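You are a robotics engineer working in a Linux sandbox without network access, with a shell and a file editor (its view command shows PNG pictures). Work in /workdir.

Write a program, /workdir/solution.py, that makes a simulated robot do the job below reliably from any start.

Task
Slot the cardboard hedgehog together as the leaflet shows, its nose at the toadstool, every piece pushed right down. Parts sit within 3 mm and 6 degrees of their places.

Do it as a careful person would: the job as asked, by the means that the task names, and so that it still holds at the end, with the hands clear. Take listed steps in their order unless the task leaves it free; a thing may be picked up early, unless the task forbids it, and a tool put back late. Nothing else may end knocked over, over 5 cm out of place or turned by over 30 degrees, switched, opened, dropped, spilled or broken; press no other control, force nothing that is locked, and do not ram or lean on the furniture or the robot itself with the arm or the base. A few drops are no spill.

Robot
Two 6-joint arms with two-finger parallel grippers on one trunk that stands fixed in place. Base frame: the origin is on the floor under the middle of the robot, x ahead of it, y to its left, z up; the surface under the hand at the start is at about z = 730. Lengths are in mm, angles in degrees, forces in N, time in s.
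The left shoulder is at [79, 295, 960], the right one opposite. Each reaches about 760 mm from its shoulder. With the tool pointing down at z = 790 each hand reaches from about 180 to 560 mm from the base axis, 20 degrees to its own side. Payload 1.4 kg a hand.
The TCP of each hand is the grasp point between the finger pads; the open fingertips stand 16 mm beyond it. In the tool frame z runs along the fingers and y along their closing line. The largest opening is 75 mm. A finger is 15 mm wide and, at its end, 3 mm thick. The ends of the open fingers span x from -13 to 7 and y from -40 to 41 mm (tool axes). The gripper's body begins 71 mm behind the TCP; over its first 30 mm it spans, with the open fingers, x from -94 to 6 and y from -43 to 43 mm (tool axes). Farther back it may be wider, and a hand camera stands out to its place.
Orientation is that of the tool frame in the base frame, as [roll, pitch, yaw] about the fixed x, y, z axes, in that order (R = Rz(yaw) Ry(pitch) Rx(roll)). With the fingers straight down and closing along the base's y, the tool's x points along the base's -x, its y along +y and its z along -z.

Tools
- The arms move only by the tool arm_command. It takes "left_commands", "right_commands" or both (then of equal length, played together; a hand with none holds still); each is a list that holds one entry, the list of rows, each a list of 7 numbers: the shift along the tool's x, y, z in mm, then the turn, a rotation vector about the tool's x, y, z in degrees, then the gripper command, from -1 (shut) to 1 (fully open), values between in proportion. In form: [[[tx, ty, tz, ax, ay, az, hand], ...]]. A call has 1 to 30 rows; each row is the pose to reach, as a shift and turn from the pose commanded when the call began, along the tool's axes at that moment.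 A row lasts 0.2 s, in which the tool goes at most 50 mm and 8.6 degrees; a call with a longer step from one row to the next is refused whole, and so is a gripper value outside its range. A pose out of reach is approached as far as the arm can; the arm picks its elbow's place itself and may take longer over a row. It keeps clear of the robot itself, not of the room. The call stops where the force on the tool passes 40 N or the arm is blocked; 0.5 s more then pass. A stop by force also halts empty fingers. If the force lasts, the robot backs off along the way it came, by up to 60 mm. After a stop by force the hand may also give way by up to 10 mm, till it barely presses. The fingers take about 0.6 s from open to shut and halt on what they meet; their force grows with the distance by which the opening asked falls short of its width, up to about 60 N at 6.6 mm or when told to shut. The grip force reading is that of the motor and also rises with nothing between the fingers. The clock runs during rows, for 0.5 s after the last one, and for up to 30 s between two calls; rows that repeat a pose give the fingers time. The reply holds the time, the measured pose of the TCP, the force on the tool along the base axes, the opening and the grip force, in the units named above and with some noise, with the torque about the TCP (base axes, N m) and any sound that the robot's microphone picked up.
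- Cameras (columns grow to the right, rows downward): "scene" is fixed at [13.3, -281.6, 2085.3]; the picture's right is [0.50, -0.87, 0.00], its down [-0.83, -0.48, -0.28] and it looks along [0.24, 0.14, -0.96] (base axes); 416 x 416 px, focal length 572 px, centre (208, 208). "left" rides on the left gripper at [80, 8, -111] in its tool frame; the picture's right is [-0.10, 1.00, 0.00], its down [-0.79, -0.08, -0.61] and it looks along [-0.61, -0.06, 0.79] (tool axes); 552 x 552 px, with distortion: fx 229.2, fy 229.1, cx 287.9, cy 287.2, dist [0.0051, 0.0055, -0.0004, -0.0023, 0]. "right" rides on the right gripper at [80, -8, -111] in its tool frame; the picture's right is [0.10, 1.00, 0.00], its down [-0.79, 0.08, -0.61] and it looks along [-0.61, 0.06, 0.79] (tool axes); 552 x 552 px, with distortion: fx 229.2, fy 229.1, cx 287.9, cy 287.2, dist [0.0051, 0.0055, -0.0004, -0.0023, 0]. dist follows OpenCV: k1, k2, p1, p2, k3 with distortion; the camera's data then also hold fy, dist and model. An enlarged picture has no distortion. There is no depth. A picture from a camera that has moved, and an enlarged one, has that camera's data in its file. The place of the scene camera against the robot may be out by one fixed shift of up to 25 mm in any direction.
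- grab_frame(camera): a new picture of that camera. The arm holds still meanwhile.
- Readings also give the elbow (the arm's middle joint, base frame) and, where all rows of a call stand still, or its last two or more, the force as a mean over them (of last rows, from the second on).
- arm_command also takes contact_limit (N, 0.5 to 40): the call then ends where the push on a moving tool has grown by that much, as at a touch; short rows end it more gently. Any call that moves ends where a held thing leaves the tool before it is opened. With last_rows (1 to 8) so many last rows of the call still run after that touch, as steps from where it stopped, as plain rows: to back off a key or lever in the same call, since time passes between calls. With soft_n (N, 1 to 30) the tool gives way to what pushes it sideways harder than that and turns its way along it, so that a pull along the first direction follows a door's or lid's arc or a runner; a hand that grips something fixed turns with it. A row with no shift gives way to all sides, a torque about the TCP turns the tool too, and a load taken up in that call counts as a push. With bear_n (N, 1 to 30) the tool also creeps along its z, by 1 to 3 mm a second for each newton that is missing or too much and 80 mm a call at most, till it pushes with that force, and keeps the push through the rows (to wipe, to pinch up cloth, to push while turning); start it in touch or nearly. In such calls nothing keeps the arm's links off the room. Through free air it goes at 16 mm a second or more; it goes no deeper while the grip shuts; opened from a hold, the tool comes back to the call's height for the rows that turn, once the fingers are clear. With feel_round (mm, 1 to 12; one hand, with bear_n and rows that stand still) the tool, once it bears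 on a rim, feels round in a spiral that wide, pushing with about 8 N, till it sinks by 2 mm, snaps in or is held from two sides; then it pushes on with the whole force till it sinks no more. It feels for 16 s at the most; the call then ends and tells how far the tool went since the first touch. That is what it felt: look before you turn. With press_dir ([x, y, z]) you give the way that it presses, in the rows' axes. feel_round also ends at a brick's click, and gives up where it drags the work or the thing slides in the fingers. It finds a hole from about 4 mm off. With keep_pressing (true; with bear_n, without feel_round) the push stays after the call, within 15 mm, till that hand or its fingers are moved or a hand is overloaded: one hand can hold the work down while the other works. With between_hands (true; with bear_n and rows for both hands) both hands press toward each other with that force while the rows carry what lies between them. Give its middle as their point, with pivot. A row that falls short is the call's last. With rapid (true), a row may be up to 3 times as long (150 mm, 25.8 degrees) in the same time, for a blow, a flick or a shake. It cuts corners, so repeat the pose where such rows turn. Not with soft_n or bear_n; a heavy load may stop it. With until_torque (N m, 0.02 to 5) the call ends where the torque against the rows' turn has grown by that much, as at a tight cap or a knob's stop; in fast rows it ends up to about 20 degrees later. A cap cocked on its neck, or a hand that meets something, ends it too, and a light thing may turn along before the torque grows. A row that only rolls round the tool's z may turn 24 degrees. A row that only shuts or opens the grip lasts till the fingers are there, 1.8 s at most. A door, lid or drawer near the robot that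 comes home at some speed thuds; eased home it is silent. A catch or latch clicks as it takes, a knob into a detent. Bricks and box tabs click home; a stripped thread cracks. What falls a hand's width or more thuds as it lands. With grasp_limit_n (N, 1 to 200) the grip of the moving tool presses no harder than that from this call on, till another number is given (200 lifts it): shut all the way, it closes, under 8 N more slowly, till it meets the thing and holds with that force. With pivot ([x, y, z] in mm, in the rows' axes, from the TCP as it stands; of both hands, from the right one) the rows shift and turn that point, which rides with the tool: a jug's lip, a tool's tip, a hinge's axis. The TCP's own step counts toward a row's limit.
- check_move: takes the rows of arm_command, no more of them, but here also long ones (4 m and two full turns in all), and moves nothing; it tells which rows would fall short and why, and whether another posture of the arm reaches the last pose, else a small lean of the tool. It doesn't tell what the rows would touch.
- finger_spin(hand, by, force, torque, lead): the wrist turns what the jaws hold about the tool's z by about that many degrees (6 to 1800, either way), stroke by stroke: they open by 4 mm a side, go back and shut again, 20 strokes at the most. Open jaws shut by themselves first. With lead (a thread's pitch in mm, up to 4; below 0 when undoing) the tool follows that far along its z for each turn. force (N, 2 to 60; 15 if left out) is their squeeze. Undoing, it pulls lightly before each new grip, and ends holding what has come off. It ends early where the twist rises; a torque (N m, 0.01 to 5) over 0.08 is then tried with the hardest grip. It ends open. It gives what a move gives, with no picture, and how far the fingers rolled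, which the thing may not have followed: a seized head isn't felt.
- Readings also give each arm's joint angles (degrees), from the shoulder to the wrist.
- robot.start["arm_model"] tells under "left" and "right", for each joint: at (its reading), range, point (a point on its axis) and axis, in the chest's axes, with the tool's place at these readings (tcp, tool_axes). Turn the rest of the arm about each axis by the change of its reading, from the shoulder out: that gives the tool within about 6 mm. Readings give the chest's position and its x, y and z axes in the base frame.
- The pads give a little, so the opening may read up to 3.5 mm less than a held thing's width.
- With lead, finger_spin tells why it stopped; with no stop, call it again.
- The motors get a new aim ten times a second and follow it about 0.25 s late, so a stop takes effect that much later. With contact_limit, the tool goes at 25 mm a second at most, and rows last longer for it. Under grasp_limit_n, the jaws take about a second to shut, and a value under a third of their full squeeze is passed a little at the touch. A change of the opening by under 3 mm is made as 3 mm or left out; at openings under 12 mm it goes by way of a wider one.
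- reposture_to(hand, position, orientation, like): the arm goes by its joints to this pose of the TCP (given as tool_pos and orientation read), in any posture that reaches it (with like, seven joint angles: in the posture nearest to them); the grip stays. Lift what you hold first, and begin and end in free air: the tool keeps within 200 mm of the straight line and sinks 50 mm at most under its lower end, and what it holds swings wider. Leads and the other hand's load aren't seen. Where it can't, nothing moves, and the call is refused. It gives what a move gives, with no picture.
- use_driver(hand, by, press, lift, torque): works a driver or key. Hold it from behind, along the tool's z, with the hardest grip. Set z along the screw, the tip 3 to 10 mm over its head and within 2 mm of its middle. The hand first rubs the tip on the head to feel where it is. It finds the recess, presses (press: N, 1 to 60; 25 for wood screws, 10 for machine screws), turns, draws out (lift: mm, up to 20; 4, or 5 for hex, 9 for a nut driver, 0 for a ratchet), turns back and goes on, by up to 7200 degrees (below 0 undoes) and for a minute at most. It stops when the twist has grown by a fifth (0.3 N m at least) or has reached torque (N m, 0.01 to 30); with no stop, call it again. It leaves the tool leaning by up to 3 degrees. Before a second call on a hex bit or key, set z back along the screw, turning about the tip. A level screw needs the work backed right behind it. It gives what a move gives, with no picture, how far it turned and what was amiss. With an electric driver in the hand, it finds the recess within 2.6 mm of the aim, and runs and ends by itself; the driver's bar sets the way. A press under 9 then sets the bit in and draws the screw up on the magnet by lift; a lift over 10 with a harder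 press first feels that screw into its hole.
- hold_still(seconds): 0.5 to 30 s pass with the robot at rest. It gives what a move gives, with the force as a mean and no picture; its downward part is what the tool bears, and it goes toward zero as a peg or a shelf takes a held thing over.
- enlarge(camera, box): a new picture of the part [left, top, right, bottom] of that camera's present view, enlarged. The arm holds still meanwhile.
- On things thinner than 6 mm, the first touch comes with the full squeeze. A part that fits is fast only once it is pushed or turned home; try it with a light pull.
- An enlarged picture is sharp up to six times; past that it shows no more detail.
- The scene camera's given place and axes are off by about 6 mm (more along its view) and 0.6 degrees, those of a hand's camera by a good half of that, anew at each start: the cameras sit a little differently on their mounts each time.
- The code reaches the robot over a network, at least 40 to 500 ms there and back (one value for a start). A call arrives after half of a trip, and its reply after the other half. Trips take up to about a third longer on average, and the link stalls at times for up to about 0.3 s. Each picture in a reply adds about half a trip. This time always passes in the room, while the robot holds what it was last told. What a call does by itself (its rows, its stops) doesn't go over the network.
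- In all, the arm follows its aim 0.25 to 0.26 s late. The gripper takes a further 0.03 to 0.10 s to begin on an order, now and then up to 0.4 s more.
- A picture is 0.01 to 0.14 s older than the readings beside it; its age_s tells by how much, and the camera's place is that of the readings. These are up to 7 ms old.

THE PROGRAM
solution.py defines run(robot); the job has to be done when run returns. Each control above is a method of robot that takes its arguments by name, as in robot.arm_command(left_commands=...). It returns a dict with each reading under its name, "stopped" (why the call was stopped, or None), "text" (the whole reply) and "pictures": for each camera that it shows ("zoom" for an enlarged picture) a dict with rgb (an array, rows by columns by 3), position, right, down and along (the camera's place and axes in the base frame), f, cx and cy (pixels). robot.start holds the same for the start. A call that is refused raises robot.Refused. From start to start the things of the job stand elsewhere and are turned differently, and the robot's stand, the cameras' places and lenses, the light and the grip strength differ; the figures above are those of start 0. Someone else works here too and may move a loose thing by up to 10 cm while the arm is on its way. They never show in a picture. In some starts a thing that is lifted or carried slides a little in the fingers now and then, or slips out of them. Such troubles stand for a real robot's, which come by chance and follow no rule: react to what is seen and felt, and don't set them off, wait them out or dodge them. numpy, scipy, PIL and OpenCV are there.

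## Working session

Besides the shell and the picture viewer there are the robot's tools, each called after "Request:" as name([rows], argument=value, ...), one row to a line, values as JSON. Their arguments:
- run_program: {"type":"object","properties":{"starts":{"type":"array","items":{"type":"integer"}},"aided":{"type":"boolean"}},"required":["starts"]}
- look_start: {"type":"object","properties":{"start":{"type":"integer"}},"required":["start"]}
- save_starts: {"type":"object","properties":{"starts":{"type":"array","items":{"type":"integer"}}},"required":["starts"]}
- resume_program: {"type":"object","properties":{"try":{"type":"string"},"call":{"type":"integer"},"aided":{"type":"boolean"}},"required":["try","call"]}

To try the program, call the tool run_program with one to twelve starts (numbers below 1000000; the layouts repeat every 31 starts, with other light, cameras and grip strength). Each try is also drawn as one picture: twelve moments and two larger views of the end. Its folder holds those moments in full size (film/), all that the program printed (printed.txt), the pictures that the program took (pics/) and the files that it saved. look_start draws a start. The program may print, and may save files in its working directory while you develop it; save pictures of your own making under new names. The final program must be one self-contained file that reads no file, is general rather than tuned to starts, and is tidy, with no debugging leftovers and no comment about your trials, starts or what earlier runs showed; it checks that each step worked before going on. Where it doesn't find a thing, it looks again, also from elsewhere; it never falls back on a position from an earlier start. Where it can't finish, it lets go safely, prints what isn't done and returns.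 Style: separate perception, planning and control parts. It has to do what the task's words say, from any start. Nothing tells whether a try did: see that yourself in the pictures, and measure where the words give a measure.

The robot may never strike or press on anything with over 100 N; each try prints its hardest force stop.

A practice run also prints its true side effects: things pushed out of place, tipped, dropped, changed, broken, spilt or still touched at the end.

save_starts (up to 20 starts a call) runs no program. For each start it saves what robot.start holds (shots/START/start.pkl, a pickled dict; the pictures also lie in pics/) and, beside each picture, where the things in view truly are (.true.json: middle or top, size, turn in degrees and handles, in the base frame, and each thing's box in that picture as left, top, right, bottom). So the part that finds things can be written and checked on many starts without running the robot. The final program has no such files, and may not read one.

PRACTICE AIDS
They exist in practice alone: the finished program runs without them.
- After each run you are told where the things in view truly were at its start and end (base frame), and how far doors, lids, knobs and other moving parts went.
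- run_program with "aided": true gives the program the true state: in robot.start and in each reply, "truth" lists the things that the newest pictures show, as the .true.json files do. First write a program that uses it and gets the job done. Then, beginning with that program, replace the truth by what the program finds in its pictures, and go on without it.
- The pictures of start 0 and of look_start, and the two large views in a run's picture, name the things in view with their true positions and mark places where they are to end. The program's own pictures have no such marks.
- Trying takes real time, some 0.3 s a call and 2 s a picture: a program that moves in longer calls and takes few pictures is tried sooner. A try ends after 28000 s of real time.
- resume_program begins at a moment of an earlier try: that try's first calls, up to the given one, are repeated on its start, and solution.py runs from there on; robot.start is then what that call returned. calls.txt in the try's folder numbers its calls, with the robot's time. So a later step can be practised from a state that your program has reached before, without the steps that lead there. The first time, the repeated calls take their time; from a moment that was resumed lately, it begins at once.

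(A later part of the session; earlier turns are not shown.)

```bash
cd /workdir; cat dev/c6_build.py
```

```text
# ======================================================================================
# Control: the job
# ======================================================================================

AROUND_PLINTH = rectangle(-15, 0, 85, 140, 10)
LEAN = 8.0
AHEAD = (450, 0, 750)


class Piece:
    def __init__(self, name, place):
        self.name, self.shape = name, SHAPES[name]
        self.pose = self.home = place
        self.seated = False


class Scene:
    """What is known of the things on the mat. The plinth is loose, and the seated pieces move with it."""

    def __init__(self):
        self.pieces = []
        self.surroundings = [(block(260, 1000, 85), pose((-120, 0, 0)))]
        self.plinth, self.plinth_spread = np.eye(4), None

    def on_mat(self, but=None):
        holders = [(HOLDERS[piece.name], piece.home) for piece in self.pieces]
        return holders + [(piece.shape, piece.pose) for piece in self.pieces if piece is not but]

    def things(self, but=None):
        return [(PLINTH, self.plinth)] + self.on_mat(but) + self.surroundings

    def missing(self):
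        """The names of the pieces that the hedgehog still lacks."""
        return [seat.name for step in LEAFLET for seat in step][sum(piece.seated for piece in self.pieces):]

    def move_plinth(self, place, spread):
        for piece in self.pieces:
            if piece.seated:
                piece.pose = place @ inverse(self.plinth) @ piece.pose
        self.plinth, self.plinth_spread = place, np.hypot(spread, [0.08, 0.08, 0.04])

    def doubt_plinth(self, distance):
        self.plinth_spread = np.hypot(self.plinth_spread, np.array([1, 1, 0.4]) * distance)


class Builder:
    def __init__(self, robot):
        self.arms = [Arm(robot, side, pose(AHEAD)) for side in ("left", "right")]
        self.scene = Scene()

    def other(self, arm):
        return self.arms[arm is self.arms[0]]

    def hands(self):
        return [part for arm in self.arms for part in hand_parts(arm.hand, arm.opening)]

    def look(self, arm, focus=None):
        """Takes a picture, and corrects the arm's calibration and the plinth's place by it.
        Gives the picture, or None if it doesn't show where it was taken."""
        scene, view, doubt = self.scene, arm.picture(focus), min(arm.calibration.doubt(arm.joints), 30)
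        guess = view.pose
        fix = locate_camera(view, doubt, scene.plinth, scene.plinth_spread, scene.on_mat() + self.hands())
        if not fix:
            LOG(arm.side, 'look UNSOUND', round(doubt,1))
            keep(f'bad{len(OUT):03d}',view,(guess,doubt,scene.plinth,scene.plinth_spread,scene.on_mat() + self.hands()))
            return focus is not None and self.look(arm) or None
        LOG(arm.side, 'look', gap(guess, view.pose).round(1), 'doubt', round(doubt,1), round(np.linalg.norm(carry(guess,(0,-130,270))-carry(view.pose,(0,-130,270))),1), fix.rim_count, fix.grid_count, round(fix.rim_agreement,2), round(fix.grid_agreement,2), gap(np.eye(4), fix.plinth)[[0,1,5]].round(1))
        arm.calibration.learn(arm.joints, view.pose)
        scene.move_plinth(fix.plinth, fix.spread)
        return view

    def look_at_plinth(self, arm):
        return self.look(arm, carry(self.scene.plinth, AROUND_PLINTH))

    def go(self, arm, posture, width=None, piece=None):
        """Takes an arm to a posture, round the things and the other arm."""
        body = hand_points(max(arm.opening, width or 0))
        if piece:
            body = np.r_[body, carry(inverse(arm.hand) @ piece.pose, piece.shape.rim_points(5))]
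        path = plan_route(arm, posture, body, self.scene.things(but=piece), self.other(arm))
        if path is None:
            raise Trouble(f"the {arm.side} arm finds no free way")
        arm.travel(path, width)

    def park(self, arm):
        self.go(arm, arm.parking)

    def search_plinth(self, arm):
        """Looks from several places till the plinth is in a picture; gives that and the camera's pose from the plinth."""
        for x, y in ((20, 40), (20, -100), (20, 200), (-80, 40), (120, 40)):
            self.go(arm, plan_overview(arm, (x, y * arm.outward, 0), 64), 75)
            view = arm.picture()
            guess = view.pose
            fix = max((camera_by_plinth(view, guess, 30, pose(rotation=(0, 0, yaw))) for yaw in (0, 180)), key=lambda f: f.rim_count)
            LOG('search', arm.side, x, y, fix[3:], gap(guess, fix.camera).round(1), arm.joints.round())
            if fix.rim_count > 220 and fix.rim_agreement > 0.8:
                view.pose = inverse(fix.plinth) @ fix.camera
                return view, guess @ inverse(view.pose)
        raise Trouble("the plinth is nowhere to be seen")

    def find_bearings(self, arm):
        """Ties an arm's calibration to the kit. The first arm to do so also lays the kit frame on the mat's grid."""
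        scene = self.scene
        view, seen_at = self.search_plinth(arm)
        first = scene.plinth_spread is None
        if first:
            scene.move_plinth(pose((*-grid_crossing(view), 0)), np.array([1.5, 1.5, 0.5]))
        origin = level(seen_at) @ inverse(scene.plinth)
        for shifted in self.arms if first else [arm]:
            shifted.shift_frame(origin)
        arm.calibration.learn(arm.joints, scene.plinth @ view.pose)
        if not self.look(arm):
            raise Trouble("the mat's grid can't be made out")

    def gauge_fingers(self, arm):
        """Finds where the fingers truly are before the arm's camera, with the bright plinth behind them."""
        for x in (-60, -45, -75):
            self.go(arm, arm.posture(facing(self.scene.plinth[:3, 3] + (x, 30 * arm.outward, 130), 0, 10))[0], 75)
            self.look(arm)
            focus = carry(arm.hand, finger_edges(75)[0])
            shots = [(arm.picture(focus), arm.opening)]
            arm.grip(24)
            fingers, share = locate_fingers(shots + [(arm.picture(focus), arm.opening)], arm.fingers)
            LOG('fingers',gap(arm.fingers,fingers).round(2),share)
            if share > 0.6:
                arm.fingers = fingers
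                return
        raise Trouble(f"the {arm.side} fingers can't be made out")

    def overviews(self, arm, shift):
        """Pictures from above one half of the mat, each with what the hands hide in it."""
        sights = []
        for y, elevation in ((40, 64), (40, 48), (130, 64), (220, 64), (310, 64)):
            self.go(arm, plan_overview(arm, (-60, (y + shift) * arm.outward, 0), elevation - abs(shift) / 5), 75)
            sights.append((self.look(arm), self.hands()))
        self.park(arm)
        return [sight for sight in sights if sight[0]]

    def survey(self):
        """Finds the pieces that are still to be fitted; looks from further places while any is missing."""
        scene, sights = self.scene, []
        wanted, seated = scene.missing(), [piece for piece in scene.pieces if piece.seated]
        for shift in (0, 45, -30):
            for arm in self.arms:
                sights += self.overviews(arm, shift)
            found = recognise(wanted, sights, [(PLINTH, scene.plinth)] + [(piece.shape, piece.pose) for piece in seated])
            LOG('survey', len(sights), len(found), [(n, gap(np.eye(4), inverse(scene.plinth) @ p)[[0,1,5]].round().astype(int).tolist()) for n, p in found])
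            for k,(v,bl) in enumerate(sights): keep(f'ov_{len(OUT):03d}',v,(scene.plinth,bl))
            if len(found) == len(wanted):
                break
        scene.pieces = seated + [Piece(name, place) for name, place in found]
        scene.surroundings = [(DECK[0], inverse(between(*(arm.calibration.kit for arm in self.arms), 0.5)) @ DECK[1])]

    def measure(self, piece, arms, spread, shifts=()):
        """Refines a piece's pose by close-ups, trying it also as shifted along its own axes.
        Gives the share of its outline that each picture showed."""
        corners = carry(piece.pose, piece.shape.rim_points(20))
        sights = [(arm.picture(corners), self.scene.things(but=piece) + self.hands()) for arm in arms]
        before = piece.pose
        fits = [locate_piece(piece.shape, sights, piece.pose @ pose(shift), spread) for shift in ((0, 0, 0), *shifts)]
        piece.pose, shares = max(fits, key=lambda fit: sum(fit[1]) + 0.04 * (fit is fits[0]))
        LOG('measure', piece.name, gap(np.eye(4), inverse(before) @ piece.pose).round(1), np.round(shares, 2), [(gap(np.eye(4), inverse(before) @ p)[:3].round(1).tolist(), np.round(s, 2).tolist()) for p, s in fits if np.abs(gap(p, piece.pose)[:3]).max() > 1])
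        for k,(v,bl) in enumerate(sights): keep(f'{len(OUT):03d}_{piece.name}',v,(piece.name,piece.pose,before,spread,bl))
        return shares

    def get_ready(self):
        for arm in self.arms:
            self.park(arm)
        for arm in self.arms:
            self.find_bearings(arm)
            self.park(arm)
        self.survey()
        for arm in self.arms:
            self.gauge_fingers(arm)
            self.park(arm)

    def fill(self, seats):
        """Fills the first of the seats that are left in a step of the leaflet. After a mishap it starts afresh."""
        name = seats[0].name
        for tries_left in (3, 2, 1, 0):
            pieces = [piece for piece in self.scene.pieces if piece.name == name and not piece.seated]
            if not pieces:
                raise Trouble(f"no {name} stands on the mat")
            plan = plan_step(pieces, seats, self.arms, self.scene)[0]
            if plan.arm is None:
                raise Trouble(f"there is no room to grip the {name}")
            LOG('=====', plan.piece.name, plan.arm.side, round(plan.score,1), carry(plan.grip,(0,0,16)).round(), plan.grip[:3,2].round(2))
            fitting = Fitting(self, plan)
            try:
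                return fitting.run()
            except Trouble as trouble:
                LOG('MISHAP', trouble)
                fitting.abandon()
                if not tries_left:
                    raise
                print(f"Trying again, because {trouble}.")
            self.withdraw()
            self.scene.doubt_plinth(3.0)
            self.survey()

    def withdraw(self):
        """Parks both arms, the one further from the plinth first."""
        for arm in sorted(self.arms, key=lambda arm: -np.linalg.norm(arm.hand[:3, 3])):
            self.park(arm)


class Fitting:
    """The way of one piece from its holder to its seat: one arm carries it while the other watches."""

    def __init__(self, builder, plan):
        self.builder, self.scene = builder, builder.scene
        self.piece, self.seat, self.arm, self.grip = plan.piece, plan.seat, plan.arm, plan.grip
        self.watcher = builder.other(plan.arm)
        self.carrying = False

    @property
    def target(self):
        return self.scene.plinth @ self.seat.pose

    def offset(self):
        """Where the held piece is in its seat's frame, as the hand tells it."""
        self.piece.pose = self.arm.hand @ inverse(self.grip)
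        return gap(np.eye(4), inverse(self.target) @ self.piece.pose)

    def sense(self):
        self.offset()
        self.builder.look(self.arm)
        LOG('  at', self.offset().round(1), self.arm.force)
        return self.offset()

    def steer(self, keys):
        """Takes the held piece through (pose, force) pairs in its seat's frame."""
        self.arm.trace([self.target @ place @ self.grip for place, _ in keys],
                       [self.target[:3, :3] @ force for _, force in keys], inverse(self.grip)[:3, 3])
        LOG('  steered', self.offset().round(1), self.arm.force)
        return self.offset()

    def post_watcher(self, sweep, elsewhere=False):
        """Stands the idle arm where it sees the piece go in and keeps clear of the working arm's postures 'sweep'."""
        watcher, shape, things = self.watcher, self.piece.shape, self.scene.things(but=self.piece)
        hover = raised(self.target, self.seat.depth + 16)
        subjects = [(shape, hover, things + hand_parts(hover @ self.grip, CARD)), (shape, self.target, things)]
        posts = plan_posts(watcher, subjects, self.scene.things(), self.arm, sweep)
        for posture in [post for post in posts if not elsewhere or np.abs(post - watcher.joints).max() > 15][:6]:
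            path = plan_route(watcher, posture, hand_points(watcher.opening), self.scene.things(), self.arm)
            if path is not None:
                watcher.travel(path, width=OPEN_TO_LEAVE)
                LOG('post', watcher.side, watcher.hand[:3,3].round(), watcher.hand[:3,2].round(2), watcher.joints.round())
                self.builder.look(watcher)
                return True
        return False

    def take(self):
        """Picks the piece up from where it stands."""
        builder, arm, piece = self.builder, self.arm, self.piece
        builder.go(arm, arm.posture(raised(piece.pose, 45) @ self.grip)[0], OPEN_TO_TAKE)
        sideways = [(0, y, 0) for y in (-3, 3, -6, 6)]
        if not builder.look(arm) or builder.measure(piece, [arm], [2, 2, 0.3, 1.5, 0.3, 1.5], sideways)[0] < 0.25:
            raise Trouble(f"the {piece.name} isn't seen where it stood")
        arm.move(raised(piece.pose, 8) @ self.grip, pace=10)
        builder.look(arm)
        arm.move(piece.pose @ self.grip, pace=4)
        arm.pinch()
        if not arm.holds_card:
            raise Trouble(f"the fingers missed the {piece.name}")
        builder.look(arm)
        LOG('took', gap(self.grip, inverse(piece.pose) @ arm.hand).round(1), arm.opening, arm.force)
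        self.grip, self.carrying = held_flat(inverse(piece.pose) @ arm.hand), True
        arm.move(raised(arm.hand, 35), pace=5)

    def bring(self):
        """Carries the piece to just above its seat."""
        self.offset()
        self.builder.go(self.arm, self.arm.posture(raised(self.target, self.seat.depth + 16) @ self.grip)[0], piece=self.piece)
        self.offset()

    def check_grip(self):
        """Measures how the piece sits in the fingers, and where the plinth is; tells whether that worked."""
        if not self.arm.holds_card:
            raise Trouble(f"the {self.piece.name} has slipped out of the fingers")
        self.scene.doubt_plinth(1.0)
        self.builder.look_at_plinth(self.watcher)
        for slide in (2, 6):
            self.sense()
            shares = self.builder.measure(self.piece, [self.watcher, self.arm], [slide, 0.5, slide, 0.3, slide, 0.3])
            if shares[0] > 0.35 and shares[1] > 0.2:
                self.grip = inverse(self.piece.pose) @ self.arm.hand
                return True
        self.offset()
        return False

    def enter_tabs(self, shove):
        """Tabs have no lead-in across the card. So the piece leans, dips one edge into the slot, slides that
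        edge on to the slot's wall, where it drops in, and only then stands up."""
        depth, body, things = self.seat.depth, hand_points(CARD), self.scene.things(but=self.piece)

        def leaning(way, y, z, lean=LEAN):
            return pose((0, y, z), (-way * lean, 0, 0))

        def room(way):
            hand = self.target @ leaning(way, 0, depth - 4) @ self.grip
            ease = self.arm.posture(hand)[1]
            return clearance(carry(hand, body), things) + min(ease, 10) + ease / 100

        way = max((1, -1), key=room)
        self.line_up(leaning(way, -1.5 * way, depth + 4))
        self.glide(leaning(way, -1.5 * way, depth + 0.5))
        at = self.steer([(leaning(way, way * (3.5 * k - 1.5), depth - 1.5 * k), (0, way * shove * k, -push))
                         for k in (0, 0.35, 0.7, 1, 1) for push in (0.5, 0.5, 2, 2)])
        return self.steer([(leaning(way, way * (1 - k), at[2] * (1 - k), LEAN * max(1 - 1.5 * k, 0)), (wag, way * shove * (1 - k), -2))
                           for k, wag in zip(np.linspace(0.1, 1, 10), 0.6 * np.sin(np.arange(10) * np.pi / 3))])

    def glide(self, place):
        """Moves the held piece freely to a pose in its seat's frame."""
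        self.arm.move(self.target @ place @ self.grip, pace=3)
        LOG('  glided', place[:3,3].round(1), self.offset().round(1), self.arm.force)
        return self.offset()

    def line_up(self, place):
        """Brings the held piece to a pose in its seat's frame, as closely as the arm allows."""
        for _ in range(5):
            for _ in range(3):
                if np.abs(self.glide(place)[:2] - place[:2, 3]).max() < 0.7:
                    break
            if np.abs(self.sense()[:2] - place[:2, 3]).max() < 1.1:
                break

    def enter_slots(self):
        """Crossing slots have flared mouths, which guide the piece on its way straight down."""
        depth = self.seat.depth
        self.line_up(pose((0, 0, depth + 4)))
        for height in np.linspace(depth - 3, 2, round(depth / 6)):
            at = self.glide(pose((0, 0, height)))
            if at[2] > height + 3:
                at = self.steer([(pose((2.5 * np.cos(a), 2.5 * np.sin(a), at[2] - 1)), (0, 0, -1)) for a in np.radians(np.arange(0, 721, 60))]
                                + [(pose((0, 0, at[2] - 2)), (0, 0, -1))])
                if at[2] > height + 3:
                    break
        return at

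    def push_home(self, at):
        """Pushes the piece down where it has entered; tells whether it sits right down.
        A seat beyond the legs gets no push, which would tip the hedgehog over them."""
        if self.seat.pose[2, 3] > PLINTH_TOP and not LEG_SLOTS[1] < self.seat.pose[1, 3] < LEG_SLOTS[0]:
            return self.sense()[2] < 4.5
        self.steer([(pose((*at[:2], at[2] * k)), (0, 0, -1.5)) for k in (0.5, 0)] + [(pose((*at[:2], 0)), (0, 0, -3.5))] * 2)
        self.scene.doubt_plinth(2.0)
        at = self.sense()
        self.steer([(pose(at[:3]), (0, 0, -push)) for push in (2, 0.5)])
        return abs(at[2]) < 2 and np.abs(at[:2]).max() < 3.5

    def insert(self):
        """Gets the held piece down into its seat, lifting it and measuring afresh where that fails."""
        depth = self.seat.depth
        for attempt in range(5):
            if not self.check_grip():
                LOG('REPOST')
                self.post_watcher(self.arm.posture(np.array([self.piece.pose, self.target]) @ self.grip)[0], elsewhere=True)
                continue
            at = self.enter_tabs(0.9 + 0.3 * attempt) if self.seat.pose[2, 3] < PLINTH_TOP else self.enter_slots()
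            if at[2] < depth / 2 and self.push_home(at):
                return
            LOG('RETRY')
            self.scene.doubt_plinth(3.0)
            self.lift_clear()
        raise Trouble(f"the {self.piece.name} won't go in")

    def lift_clear(self):
        self.arm.move(raised(self.arm.hand, max(self.seat.depth + 14 - self.offset()[2], 0)), pace=4)
        self.offset()

    def let_go(self):
        things = self.scene.things(but=self.piece)
        width = max((OPEN_TO_LEAVE, 16, 20), key=lambda w: min((w - CARD) / 2, clearance(carry(self.arm.hand, hand_points(w)), things)))
        self.arm.grip(width)
        self.carrying = False
        self.arm.move(raised(self.arm.hand, 45), pace=7)

    def sits_right(self):
        """Looks whether the piece, now free, is right down in its seat."""
        self.piece.pose = self.target
        self.scene.doubt_plinth(1.0)
        self.builder.look_at_plinth(self.watcher)
        self.builder.look(self.arm)
        self.piece.pose = self.target
        shares = self.builder.measure(self.piece, [self.watcher, self.arm], [0.7, 0.5, 2, 0.7, 1, 0.5], [(0, 0, 6)])
        off = gap(self.target, self.piece.pose)
        LOG('SITS', self.piece.name, off.round(1), np.round(shares, 2))
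        return max(shares) > 0.25 and off[2] < 3 and np.abs(off[3:]).max() < 6

    def run(self):
        arm, piece = self.arm, self.piece
        stations = [piece.pose, raised(piece.pose, 60), raised(self.target, self.seat.depth + 40), self.target]
        stations = arm.posture(np.array(stations) @ self.grip)[0]
        posted = self.post_watcher(joint_path([arm.joints, stations[1], *stations], 8))
        if not posted:
            self.builder.park(self.watcher)
        for _ in range(3):
            self.take()
            self.bring()
            posted = posted or self.post_watcher(joint_path([arm.joints, stations[-1]], 8))
            if not posted:
                raise Trouble("there is no place to watch from")
            self.insert()
            self.let_go()
            if self.sits_right():
                piece.pose, piece.seated = self.target, True
                return
        raise Trouble(f"the {piece.name} doesn't sit right")

    def abandon(self):
        """Frees the hand after a mishap; a piece that it holds goes back into its holder."""
        if self.carrying and self.arm.holds_card:
            self.lift_clear()
            self.seat = Seat(self.piece.name, inverse(self.scene.plinth) @ self.piece.home, HOLDERS[self.piece.name].high[2])
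            self.builder.park(self.watcher)
            self.bring()
            self.sense()
            self.enter_tabs(1.5)
        if self.arm.hand[2, 3] < 200:
            self.let_go()


def held_flat(grip):
    """The grip with the piece lying flat between the pads."""
    across = grip[:3, 1] * np.sign(grip[1, 1])
    return pose(grip[:3, 3] * (1, 0, 1), turn(np.degrees(np.cross(across, (0, 1, 0)))) @ grip[:3, :3])
```

```bash
cd /workdir; cat dev/c3_see.py
```

```text
# ======================================================================================
# Perception
# ======================================================================================


class View:
    """A picture with its lens; 'pose' is where the camera stood in the kit frame."""

    def __init__(self, picture):
        self.rgb = np.asarray(picture["rgb"], np.float32)
        axes = np.transpose([picture["right"], picture["down"], picture["along"]])
        self.reported = pose(picture["position"], squared_up(axes))
        self.pose = self.reported
        self.focal = np.array([picture["f"], picture.get("fy", picture["f"])])
        self.centre = np.array([picture["cx"], picture["cy"]]) - 0.5
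        self.distortion = np.array(picture.get("dist", np.zeros(5)), float)
        self.size = np.array(self.rgb.shape[1::-1])
        self.smooth = cv2.GaussianBlur(self.rgb, (0, 0), 1.2)

    def project(self, points, camera=None):
        """The pixels of points, and whether they lie in front of the lens."""
        local = carry(inverse(self.pose if camera is None else camera), points)
        depth = np.maximum(local[..., 2], 1.0)
        x, y = local[..., 0] / depth, local[..., 1] / depth
        k1, k2, p1, p2, k3 = self.distortion
        r2 = np.minimum(x * x + y * y, 6.0)
        radial = 1 + r2 * (k1 + r2 * (k2 + r2 * k3))
        bent = np.stack([x * radial + 2 * p1 * x * y + p2 * (r2 + 2 * x * x),
                         y * radial + p1 * (r2 + 2 * y * y) + 2 * p2 * x * y], -1)
        return bent * self.focal + self.centre, (local[..., 2] > 20) & (r2 < 4.5)

    def inside(self, pixels, margin):
        return ((pixels > margin) & (pixels < self.size - 1 - margin)).all(-1)

    def colours(self, points, sharp=False):
        """The colours at points; black for those out of view."""
        pixels, ahead = self.project(points.reshape(-1, 3))
        colours = read_at(self.rgb if sharp else self.smooth, pixels) * (ahead & self.inside(pixels, 0))[:, None]
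        return colours.reshape(points.shape)


def read_at(image, pixels):
    """The image's values at an array of pixels."""
    flat = np.asarray(pixels, np.float32).reshape(-1, 2)
    grid = np.zeros((len(flat) // 256 + 1, 256, 2), np.float32)
    grid.reshape(-1, 2)[:len(flat)] = flat
    values = cv2.remap(image, grid, None, cv2.INTER_LINEAR, borderMode=cv2.BORDER_REPLICATE)
    return values.reshape(-1, *image.shape[2:])[:len(flat)].reshape(pixels.shape[:-1] + image.shape[2:])


class Probes:
    """Colour profiles across projected edge samples; their offsets grow towards the edge's left."""
    PAD = 10

    def __init__(self, view, points, directions, reach, along=2):
        pixels, ahead = view.project(points)
        tangent = view.project(points + 0.1 * directions)[0] - pixels
        tangent /= np.linalg.norm(tangent, axis=1)[:, None] + 1e-9
        self.index = np.flatnonzero(ahead & view.inside(pixels, reach + 3))
        self.points, self.pixels, tangent = points[self.index], pixels[self.index], tangent[self.index]
        self.normal = tangent[:, ::-1] * [1, -1]
        half = int(np.ceil(2 * reach)) + self.PAD
        self.offsets = np.arange(-half, half + 1) / 2
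        across = self.pixels[:, None] + self.offsets[:, None] * self.normal[:, None]
        self.colours = np.mean([read_at(view.rgb, across + k * tangent[:, None]) for k in range(-along, along + 1)], 0)

    @staticmethod
    def slope(profiles):
        return 2 * gaussian_filter1d(profiles, 2.0, axis=1, order=1, mode="nearest")

    def best(self, score, peak):
        """The pixel of each profile's highest score, centred on the top of 'peak' there, and that score."""
        rows = np.arange(len(score))
        at = score[:, self.PAD:-self.PAD].argmax(1) + self.PAD
        strength = np.where((at > self.PAD) & (at < len(self.offsets) - self.PAD - 1), score[rows, at], 0)
        for _ in range(2):
            at = at + np.stack([peak[rows, at + k] for k in (-1, 0, 1)]).argmax(0) - 1
        before, top, after = (peak[rows, at + k] for k in (-1, 0, 1))
        fine = np.clip(0.5 * (before - after) / np.minimum(before - 2 * top + after, -1e-9), -1, 1)
        return self.pixels + (self.offsets[at] + 0.5 * fine)[:, None] * self.normal, strength

    def steps(self):
        """Steps from dark to bright."""
        green = self.colours[..., 1]
        slope = self.slope(green) / (green.mean(1, keepdims=True) + 15)
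        return self.best(slope, slope)

    def lines(self):
        """Thin bright lines."""
        bright = self.colours.sum(2)
        slope = self.slope(bright) / (bright.mean(1, keepdims=True) + 20)
        ridge = -2 * np.gradient(slope, axis=1)
        return self.best(ridge - 0.5 * np.abs(slope), ridge)

    def borders(self, colour, shading):
        """Places where a material of this colour ends; 'shading' weighs a change of brightness."""
        change = self.slope(self.colours) / (0.5 * (colour + self.colours.mean(1, keepdims=True)) + 15)
        change = colour_size(change, shading)
        member = likeness(self.colours, colour, shading)
        return self.best((np.roll(member, -5, 1) - np.roll(member, 5, 1)) * np.sqrt(change), change)


def colour_size(change, shading):
    """The size of a relative change of colour, with the change of brightness weighted apart."""
    level = change.mean(-1)
    return np.sqrt(((change - level[..., None]) ** 2).sum(-1) + (shading * level) ** 2)


def likeness(colours, colour, shading):
    """From 1 for the same material down to 0."""
    return np.exp(-0.5 * (colour_size(np.log((colours + 15) / (colour + 15)), shading) / 0.16) ** 2)


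def robust_fit(residuals, count, scale, spread, start=None, rounds=5):
    """Gauss-Newton with a Cauchy loss of the given scale, held to zero by priors of the given spread.
    Gives the parameters, the residuals and the parameters' covariance."""
    x = np.zeros(count) if start is None else np.array(start, float)
    prior = np.diag(1 / np.square(spread)) if np.ndim(spread) == 1 else np.linalg.inv(spread)
    r = residuals(x)
    jacobian = np.stack([(residuals(x + 0.01 * unit) - r) / 0.01 for unit in np.eye(count)], 1)
    for _ in range(rounds):
        weighted = jacobian.T / (1 + (r / scale) ** 2) / scale ** 2
        information = weighted @ jacobian + prior
        x = x - np.linalg.solve(information, weighted @ r + prior @ x)
        r = residuals(x)
    return x, r, np.linalg.inv(information)


def is_plinth(rgb):
    red, green, blue = np.moveaxis(rgb, -1, 0)
    return (green > 1.2 * red) & (green > 1.45 * blue) & (green > 45)


def is_mat(rgb):
    red, green, blue = np.moveaxis(rgb, -1, 0)
    return (green > 1.1 * red) & (blue > 0.85 * red) & (green < 1.6 * blue) & (green > 20)


def is_ground(rgb):
    return is_plinth(rgb) | is_mat(rgb)


Fix = namedtuple("Fix", "camera plinth spread rim_count grid_count rim_agreement grid_agreement")


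def slid(place, step):
    """A pose shifted by step[:2] on the mat and turned by step[2]."""
    return nudged(place, np.array([step[0], step[1], 0, 0, 0, step[2]]))


def level(place):
    """The pose on the mat that is nearest to a pose."""
    return slid(np.eye(4), [*place[:2, 3], np.degrees(np.arctan2(place[1, 0], place[0, 0]))])


def lattice(low, high, spacing, z):
    """Points in rows and columns on a level plane."""
    x, y = np.meshgrid(np.arange(low[0], high[0], spacing), np.arange(low[1], high[1], spacing))
    return np.stack([x, y, np.full_like(x, z, float)], -1)


def patches(mask, points):
    """For each connected patch of a mask over a lattice: the pose of its long axis, its length and its width."""
    count, labels = cv2.connectedComponents(mask.astype(np.uint8))
    for label in range(1, count):
        middle, sides, angle = cv2.minAreaRect(points[labels == label, :2].astype(np.float32))
        yield pose((*middle, 0), (0, 0, angle if sides[0] > sides[1] else angle + 90)), max(sides), min(sides)


def spot_plinth(view, near):
    """The rough pose at which the plinth covers most green and least mat, turned as little as may be from 'near'."""
    points = lattice(near[:2, 3] - 400, near[:2, 3] + 400, 4, PLINTH_TOP)
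    colours = view.colours(points)
    evidence = is_plinth(colours).astype(np.float32) - is_mat(colours)
    offsets, found = lattice((-152, -152), (153, 153), 4, 0), []
    for yaw in range(-90, 90, 4):
        rotation = turn((0, 0, yaw)) @ near[:3, :3]
        footprint = (np.abs(offsets @ rotation) <= PLINTH.high).all(-1).astype(np.float32)
        score = cv2.filter2D(evidence, -1, footprint / footprint.sum(), borderType=cv2.BORDER_CONSTANT)
        score -= np.linalg.norm(points - near[:3, 3], axis=-1) / 5000 + abs(yaw) / 3000
        found.append((score.max(), pose(points.reshape(-1, 3)[score.argmax()] * (1, 1, 0), rotation)))
    return max(found, key=lambda entry: entry[0])[1]


def grid_crossing(view):
    """The crossing of the mat's lines that lies nearest to the origin."""
    points = lattice((-160, -200), (100, 200), 0.5, 0)
    colours = view.colours(points, sharp=True)
    bright = np.log(colours.sum(-1) + 30).astype(np.float32)
    on_mat = cv2.erode(is_mat(view.colours(points)).astype(np.uint8), np.ones((15, 15)))
    lines = (bright - cv2.GaussianBlur(bright, (0, 0), 5)) * on_mat
    phases = [lines.sum(axis).reshape(-1, 2 * MESH).sum(0).argmax() / 2 for axis in (0, 1)]
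    return (np.array(phases) + MESH / 2) % MESH - MESH / 2


def agreement(directions, fitting):
    """The share of edge samples that fit, in the direction where it is worse. A few samples count for little."""
    along_x = np.abs(directions[:, 0]) > 0.5
    return min((fitting[part].sum() + 6) / (part.sum() + 6) for part in (along_x, ~along_x))


def fit_camera(view, guess, doubt, plinth, spread, blockers, use_grid=True):
    """Fits a view's pose to the mat's grid and the plinth's edges, and the plinth's pose along with it.
    The guess may be out by 'doubt' mm on the mat, the plinth by the standard errors 'spread' (x, y, turn)."""
    view.pose, eye = guess, guess[:3, 3]
    rim = [a[unblocked(eye, carry(plinth, PLINTH_EDGES[0]), blockers, 2.0 + min(spread[0], 1))] for a in PLINTH_EDGES]
    near = np.linalg.norm(GRID[0] - eye, axis=1) < min(1.7 * view.focal[0], 520) * use_grid
    near[near] = unblocked(eye, GRID[0][near], [*blockers, (PLINTH, plinth)], 2.5)
    grid = [a[near] for a in GRID]
    to_pixels = view.focal[0] / max(eye[2], 150)
    reaches = [r for r in (30, 18, 10, 6, 3.5) if r < 1.6 * doubt + 3 * spread[0]] + [2.2, 1.3]
    priors = np.r_[np.array([1, 1, 1, 0.25, 0.25, 0.25]) * max(doubt, 2) / 3, spread]
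    step = np.zeros(9)
    for reach in reaches:
        place = slid(plinth, step[6:])
        edges = Probes(view, carry(place, rim[0]), rim[1] @ place[:3, :3].T, max(reach * to_pixels, 2))
        found, strength = edges.steps()
        on_rim = (strength > 0.035) & is_plinth(read_at(view.smooth, found + 3 * edges.normal))
        rim_points, seen = rim[0][edges.index][on_rim], [(found[on_rim], edges.normal[on_rim])]
        wanted = slice(None) if min(reach, doubt) < 7 else slice(0)
        lines = Probes(view, grid[0][wanted], grid[1][wanted], max(min(reach, doubt, 6) * to_pixels, 2))
        found, strength = lines.lines()
        on_mat = is_mat(read_at(view.smooth, found + 2 * lines.normal)) & is_mat(read_at(view.smooth, found - 2 * lines.normal))
        on_grid = (strength > 0.008) & on_mat
        found, normal = joined(seen + [(found[on_grid], lines.normal[on_grid])])

        def residuals(s):
            points = np.r_[carry(slid(plinth, s[6:]), rim_points), lines.points[on_grid]]
            return ((view.project(points, nudged(guess, s[:6]))[0] - found) * normal).sum(1)

        step, r, covariance = robust_fit(residuals, 9, max(0.3, reach * to_pixels / 7), priors, step)
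        view.pose = nudged(guess, step[:6])
    on_rim[on_rim], on_grid[on_grid] = np.split(np.abs(r) < 0.7, [len(rim_points)])
    bare = on_rim | np.all([is_ground(read_at(view.smooth, edges.pixels + k * edges.normal)) for k in (-3, 3)], 0)
    return Fix(view.pose, slid(plinth, step[6:]), np.sqrt(np.diag(covariance)[6:]), on_rim.sum(), on_grid.sum(),
               agreement(rim[1][edges.index][bare], on_rim[bare]), agreement(grid[1][lines.index][on_mat], on_grid[on_mat]))


def is_sound(fix):
    return fix.rim_agreement > 0.6 and fix.grid_agreement > 0.35 and fix.grid_count + fix.rim_count / 3 > 35


def camera_by_plinth(view, guess, doubt, plinth):
    """Fits a view's pose to the plinth alone, wherever in the picture that is."""
    view.pose = guess
    camera = plinth @ inverse(spot_plinth(view, plinth)) @ guess
    for reach in (doubt, doubt, 6):
        fix = fit_camera(view, camera, reach, plinth, np.full(3, 0.01), [], use_grid=False)
        camera = fix.camera
    return fix


def locate_camera(view, doubt, plinth, spread, blockers):
    """Finds a view's pose and the plinth's; gives None if the picture doesn't tell them. When the plinth
    is not where it was expected, either the camera is further out than thought or the plinth was moved."""
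    guess = view.pose
    fix = fit_camera(view, guess, doubt, plinth, spread, blockers)
    if not is_sound(fix):
        camera = camera_by_plinth(view, guess, max(doubt, 8), plinth).camera
        moved = level(guess @ inverse(camera) @ plinth)
        others = [fit_camera(view, guess, doubt, moved, np.array([3, 3, 1.0]), blockers)] if doubt < 12 else []
        if np.linalg.norm(gap(guess, camera)[:3]) < 20 + 3 * doubt:
            others.insert(0, fit_camera(view, camera, 3, plinth, spread, blockers))
        LOG('   again', [(f.rim_count, f.grid_count, round(f.rim_agreement, 2), round(f.grid_agreement, 2)) for f in [fix]+others])
        fix = next((other for other in others if is_sound(other) and other.rim_count > fix.rim_count + 20 and other.grid_count > 60), None)
    view.pose = fix.camera if fix else guess
    return fix


def finger_edges(opening):
    """Samples on the outer outlines of both fingers, as a hand's own camera sees them."""
    parts = []
    for sign in (1, -1):
        corners = [(FINGER_FACE, sign * (opening / 2 + y), z) for y, z in FINGER_OUTLINE][::sign]
        parts += [samples(a, b, spacing, 0.1 * np.linalg.norm(np.subtract(a, b)))
                  for a, b, spacing in zip(corners, corners[1:], (0.15, 1.2, 1.2)[::sign])]
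    return joined(parts)


def locate_fingers(shots, guess):
    """The hand's pose in its camera's frame, from pictures of the fingers at known openings."""
    step, spread = np.zeros(6), np.array([4, 4, 8, 0.4, 0.4, 0.4])
    for reach in (9, 5, 2.5, 1.2, 0.8):
        seen = []
        for view, opening in shots:
            view.pose = inverse(nudged(guess, step))
            points, directions = finger_edges(opening)
            pixels = reach * view.focal[0] / 145
            probes = Probes(view, points, directions, pixels, along=1)
            found, strength = probes.steps()
            good = strength > 0.03
            seen.append((view, probes.points[good], found[good], probes.normal[good]))
        step, r, _ = robust_fit(
            lambda s: np.concatenate([((view.project(points, inverse(nudged(guess, s)))[0] - found) * normal).sum(1)
                                      for view, points, found, normal in seen]),
            6, max(0.5, pixels / 5), spread, step)
    return nudged(guess, step), np.sum(np.abs(r) < 1.0) / sum(len(finger_edges(w)[0]) for _, w in shots)


def piece_edges(slab, eye, spacing):
    """The outline samples of a piece as an eye in its frame sees them, the material on their left:
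    those that bound its near face, and those that bound its cut edge against the background."""
    near = 1.0 if eye[1] > 0 else -1.0
    corners = np.insert(slab.outline, 1, 0, axis=1)
    ahead = np.roll(corners, -1, 0) - corners
    facing = (np.cross(ahead, (0, -1, 0)) * (eye - corners)).sum(1) > 0
    front, back = np.array([0, near * slab.half, 0]), np.array([0, -near * slab.half, 0])
    face, cut = [], []
    for k, (a, b) in enumerate(zip(corners, corners + ahead)):
        if abs(eye[1]) > slab.half + 2:
            face.append(samples(a + front, b + front, spacing, 0.7))
        elif facing[k]:
            cut.append(samples(b + front, a + front, spacing, 0.7))
        if facing[k]:
            cut.append(samples(a + back, b + back, spacing, 0.7))
        if facing[k] != facing[k - 1] and np.cross(ahead[k - 1], ahead[k])[1] < 0:
            ends = (a + front, a + back) if facing[k] else (a + back, a + front)
            cut.append(samples(*ends, 0.8, 0.8))
    result = []
    for parts in (face, cut):
        points, directions = joined(parts) if parts else (np.zeros((0, 3)), np.zeros((0, 3)))
        towards = (eye - points) / np.linalg.norm(eye - points, axis=1)[:, None]
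        clear = unblocked(eye, points + 1.5 * towards, [(slab, np.eye(4))], -0.3)
        clear &= np.linalg.norm(np.cross(directions, towards), axis=1) > 0.3
        result.append((points[clear], -near * directions[clear]))
    return result


def material_colour(view, points, directions, inset):
    """The typical colour a little way in from edge samples."""
    probes = Probes(view, points, directions, inset, along=0)
    if len(probes.points) < 4:
        return None
    return np.median(read_at(view.smooth, probes.pixels + inset * probes.normal), axis=0)


def locate_piece(slab, sights, guess, spread):
    """Fits a piece's pose to its outline in pictures, given as (view, blockers) pairs. 'spread' tells how
    far it may be from the guess, along and about its own axes through its middle.
    Gives the pose and the share of the expected outline found in each picture."""
    middle = pose((slab.low + slab.high) / 2)
    placed = lambda s: guess @ middle @ pose(s[:3], s[3:]) @ inverse(middle)
    size = np.linalg.norm(slab.high - slab.low) / 2
    doubt = 2.5 * (max(spread[:3]) + size * np.radians(max(spread[3:])))
    step = np.zeros(6)
    for reach in [r for r in (16, 10, 6, 3.5, 2.2) if r < doubt] + [1.4, 0.9, 0.9]:
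        place, seen, expected = placed(step), [], []
        for number, (view, blockers) in enumerate(sights):
            eye = carry(inverse(place), view.pose[:3, 3])
            distance = np.linalg.norm(eye - middle[:3, 3])
            to_pixels = view.focal[0] / distance
            slant = abs(eye[1]) / distance
            expected.append(0)
            for (points, directions), is_face in zip(piece_edges(slab, eye, max(1.5, 3 / to_pixels)), (True, False)):
                width = 2 * slab.half * np.sqrt(1 - slant ** 2) if not is_face else 30 * slant
                if width * to_pixels < 4 or (not is_face and reach > 4 and slant > 0.3):
                    continue
                world, along = carry(place, points), directions @ place[:3, :3].T
                free = unblocked(view.pose[:3, 3], world, blockers, 1.0)
                colour = material_colour(view, world[free], along[free], min(width / 2, max(3.0, reach)) * to_pixels)
                if colour is None:
                    continue
                pixels = max(2.0, (reach if slant > 0.3 else min(reach, 2.2)) * to_pixels)
                probes = Probes(view, world[free], along[free], pixels, along=1)
                found, strength = probes.borders(colour, 0.45 if is_face else 0.15)
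                good = strength > 0.06
                expected[-1] += len(good)
                weight = 1 / max(0.4, pixels / 5, 0.15 * to_pixels)
                seen.append((view, points[free][probes.index][good], found[good], weight * probes.normal[good], number))
        if sum(len(s[1]) for s in seen) < 10:
            return guess, [0.0] * len(sights)
        step, r, _ = robust_fit(
            lambda s: np.concatenate([((view.project(carry(placed(s), points))[0] - found) * normal).sum(1)
                                      for view, points, found, normal, _ in seen]),
            6, 1.0, np.array(spread, float), step)
    source = np.concatenate([np.full(len(s[1]), s[4]) for s in seen])
    shares = [np.sum(np.abs(r[source == k]) < 2) / max(count, 10) for k, count in enumerate(expected)]
    LOG.last = seen, r
    return placed(step), shares


def find_footprints(views, known):
    """Patches of the mat that no view shows bare, apart from the known things: (pose, length, width) of each."""
    points = lattice((-300, -420), (180, 420), 1, 10)
    bare = np.zeros(points.shape[:2], bool)
    for view in views:
        colours = view.colours(points)
        mat_colour = np.median(colours[is_mat(colours)], axis=0)
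        bare |= is_mat(colours) & (likeness(colours, mat_colour, 0.08) > 0.9)
    bare = cv2.morphologyEx(bare.astype(np.uint8), cv2.MORPH_OPEN, np.ones((3, 3)))
    _, labels, sizes, _ = cv2.connectedComponentsWithStats(bare)
    mat = np.zeros_like(bare)
    cv2.fillConvexPoly(mat, cv2.convexHull(cv2.findNonZero((bare * (sizes[labels, 4] > 3000)).astype(np.uint8))), 1)
    covered = cv2.morphologyEx(cv2.erode(mat, np.ones((9, 9))) & ~bare, cv2.MORPH_OPEN, np.ones((7, 7)))
    found = [(place, length, width) for place, length, width in patches(covered, points) if 12 < length < 290 and 8 < width < 50]
    return [patch for patch in found if all(slab.distance(carry(inverse(at), raised(patch[0], 6)[:3, 3])) > 3 for slab, at in known)]


def outline_scores(name, places, views):
    """How well a piece at each of some nearby places matches the pictures: of its colour inside, of others outside."""
    shape = SHAPES[name]
    points, directions = loop_samples(np.insert(shape.outline, 1, 0, axis=1), 4, 1.5)
    outward = np.cross(directions, (0, -1, 0))
    usable = (points[:, 2] > 0.55 * shape.high[2]) & (shape.beside(points - 2.5 * outward) < -1.5) & (shape.beside(points + 3 * outward) > 2)
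    points, outward = points[usable], outward[usable]
    scores = []
    for view in views:
        eye = carry(inverse(places[len(places) // 2]), view.pose[:3, 3])
        if abs(eye[1]) < 0.15 * np.linalg.norm(eye):
            continue
        near = np.array([0, np.sign(eye[1]) * shape.half, 0])
        beyond = np.where(((eye - points) * outward).sum(1, keepdims=True) > 0, -near, near)
        inside, outside = (view.colours(carry(places, part), sharp=True)
                           for part in (points + near - 2.5 * outward, points + beyond + 3 * outward))
        colour = np.median(inside, axis=1, keepdims=True)
        match = (likeness(inside, colour, 0.3) * (1 - likeness(outside, colour, 0.3)) * outside.any(-1)).mean(1)
        scores.append(match * likeness(colour[:, 0], np.array(COLOURS[name]), 0.15))
    return np.sort(scores + [np.zeros(len(places))] * 3, axis=0)[-3:].mean(0)


def match_piece(name, footprint, views):
    """The best score of a piece that stands on a footprint, and its pose there."""
    place, length, width = footprint
    left, right = SHAPES[name].low[0], SHAPES[name].high[0]
    best = 0, place
    if abs(length - (right - left)) > 35:
        return best
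    for yaw in range(0, 180 if left == -right else 360, 180 if length > 2 * width else 10):
        places = np.array([place @ pose((x, y, 0), (0, 0, yaw)) @ pose((-(left + right) / 2, 0, 0))
                           for x in range(-8, 9, 2) for y in (-2, 0, 2)])
        scores = outline_scores(name, places, views)
        best = max(best, (scores.max(), places[scores.argmax()]), key=lambda entry: entry[0])
    return best


def recognise(names, sights, known):
    """Finds the named pieces standing on the mat, apart from the known things; gives (name, pose) of each."""
    views = [view for view, _ in sights]
    table = [{name: match_piece(name, footprint, views) for name in set(names)} for footprint in find_footprints(views, known)]
    scores = np.array([[row[name][0] for name in names] for row in table]).reshape(-1, len(names))
    rough = [(names[k], table[i][names[k]][1]) for i, k in zip(*linear_sum_assignment(-scores)) if scores[i, k] > 0.12]
    found = []
    for name, place in rough:
        things = known + [(HOLDERS[n], p) for n, p in rough] + [(SHAPES[n], p) for n, p in rough if p is not place]
        spread = [1.5, 1.5, 0.1, 0.1, 0.1, 80 / SHAPES[name].high[0]]
        found.append((name, locate_piece(SHAPES[name], [(view, things + hands) for view, hands in sights], place, spread)[0]))
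    return found
```

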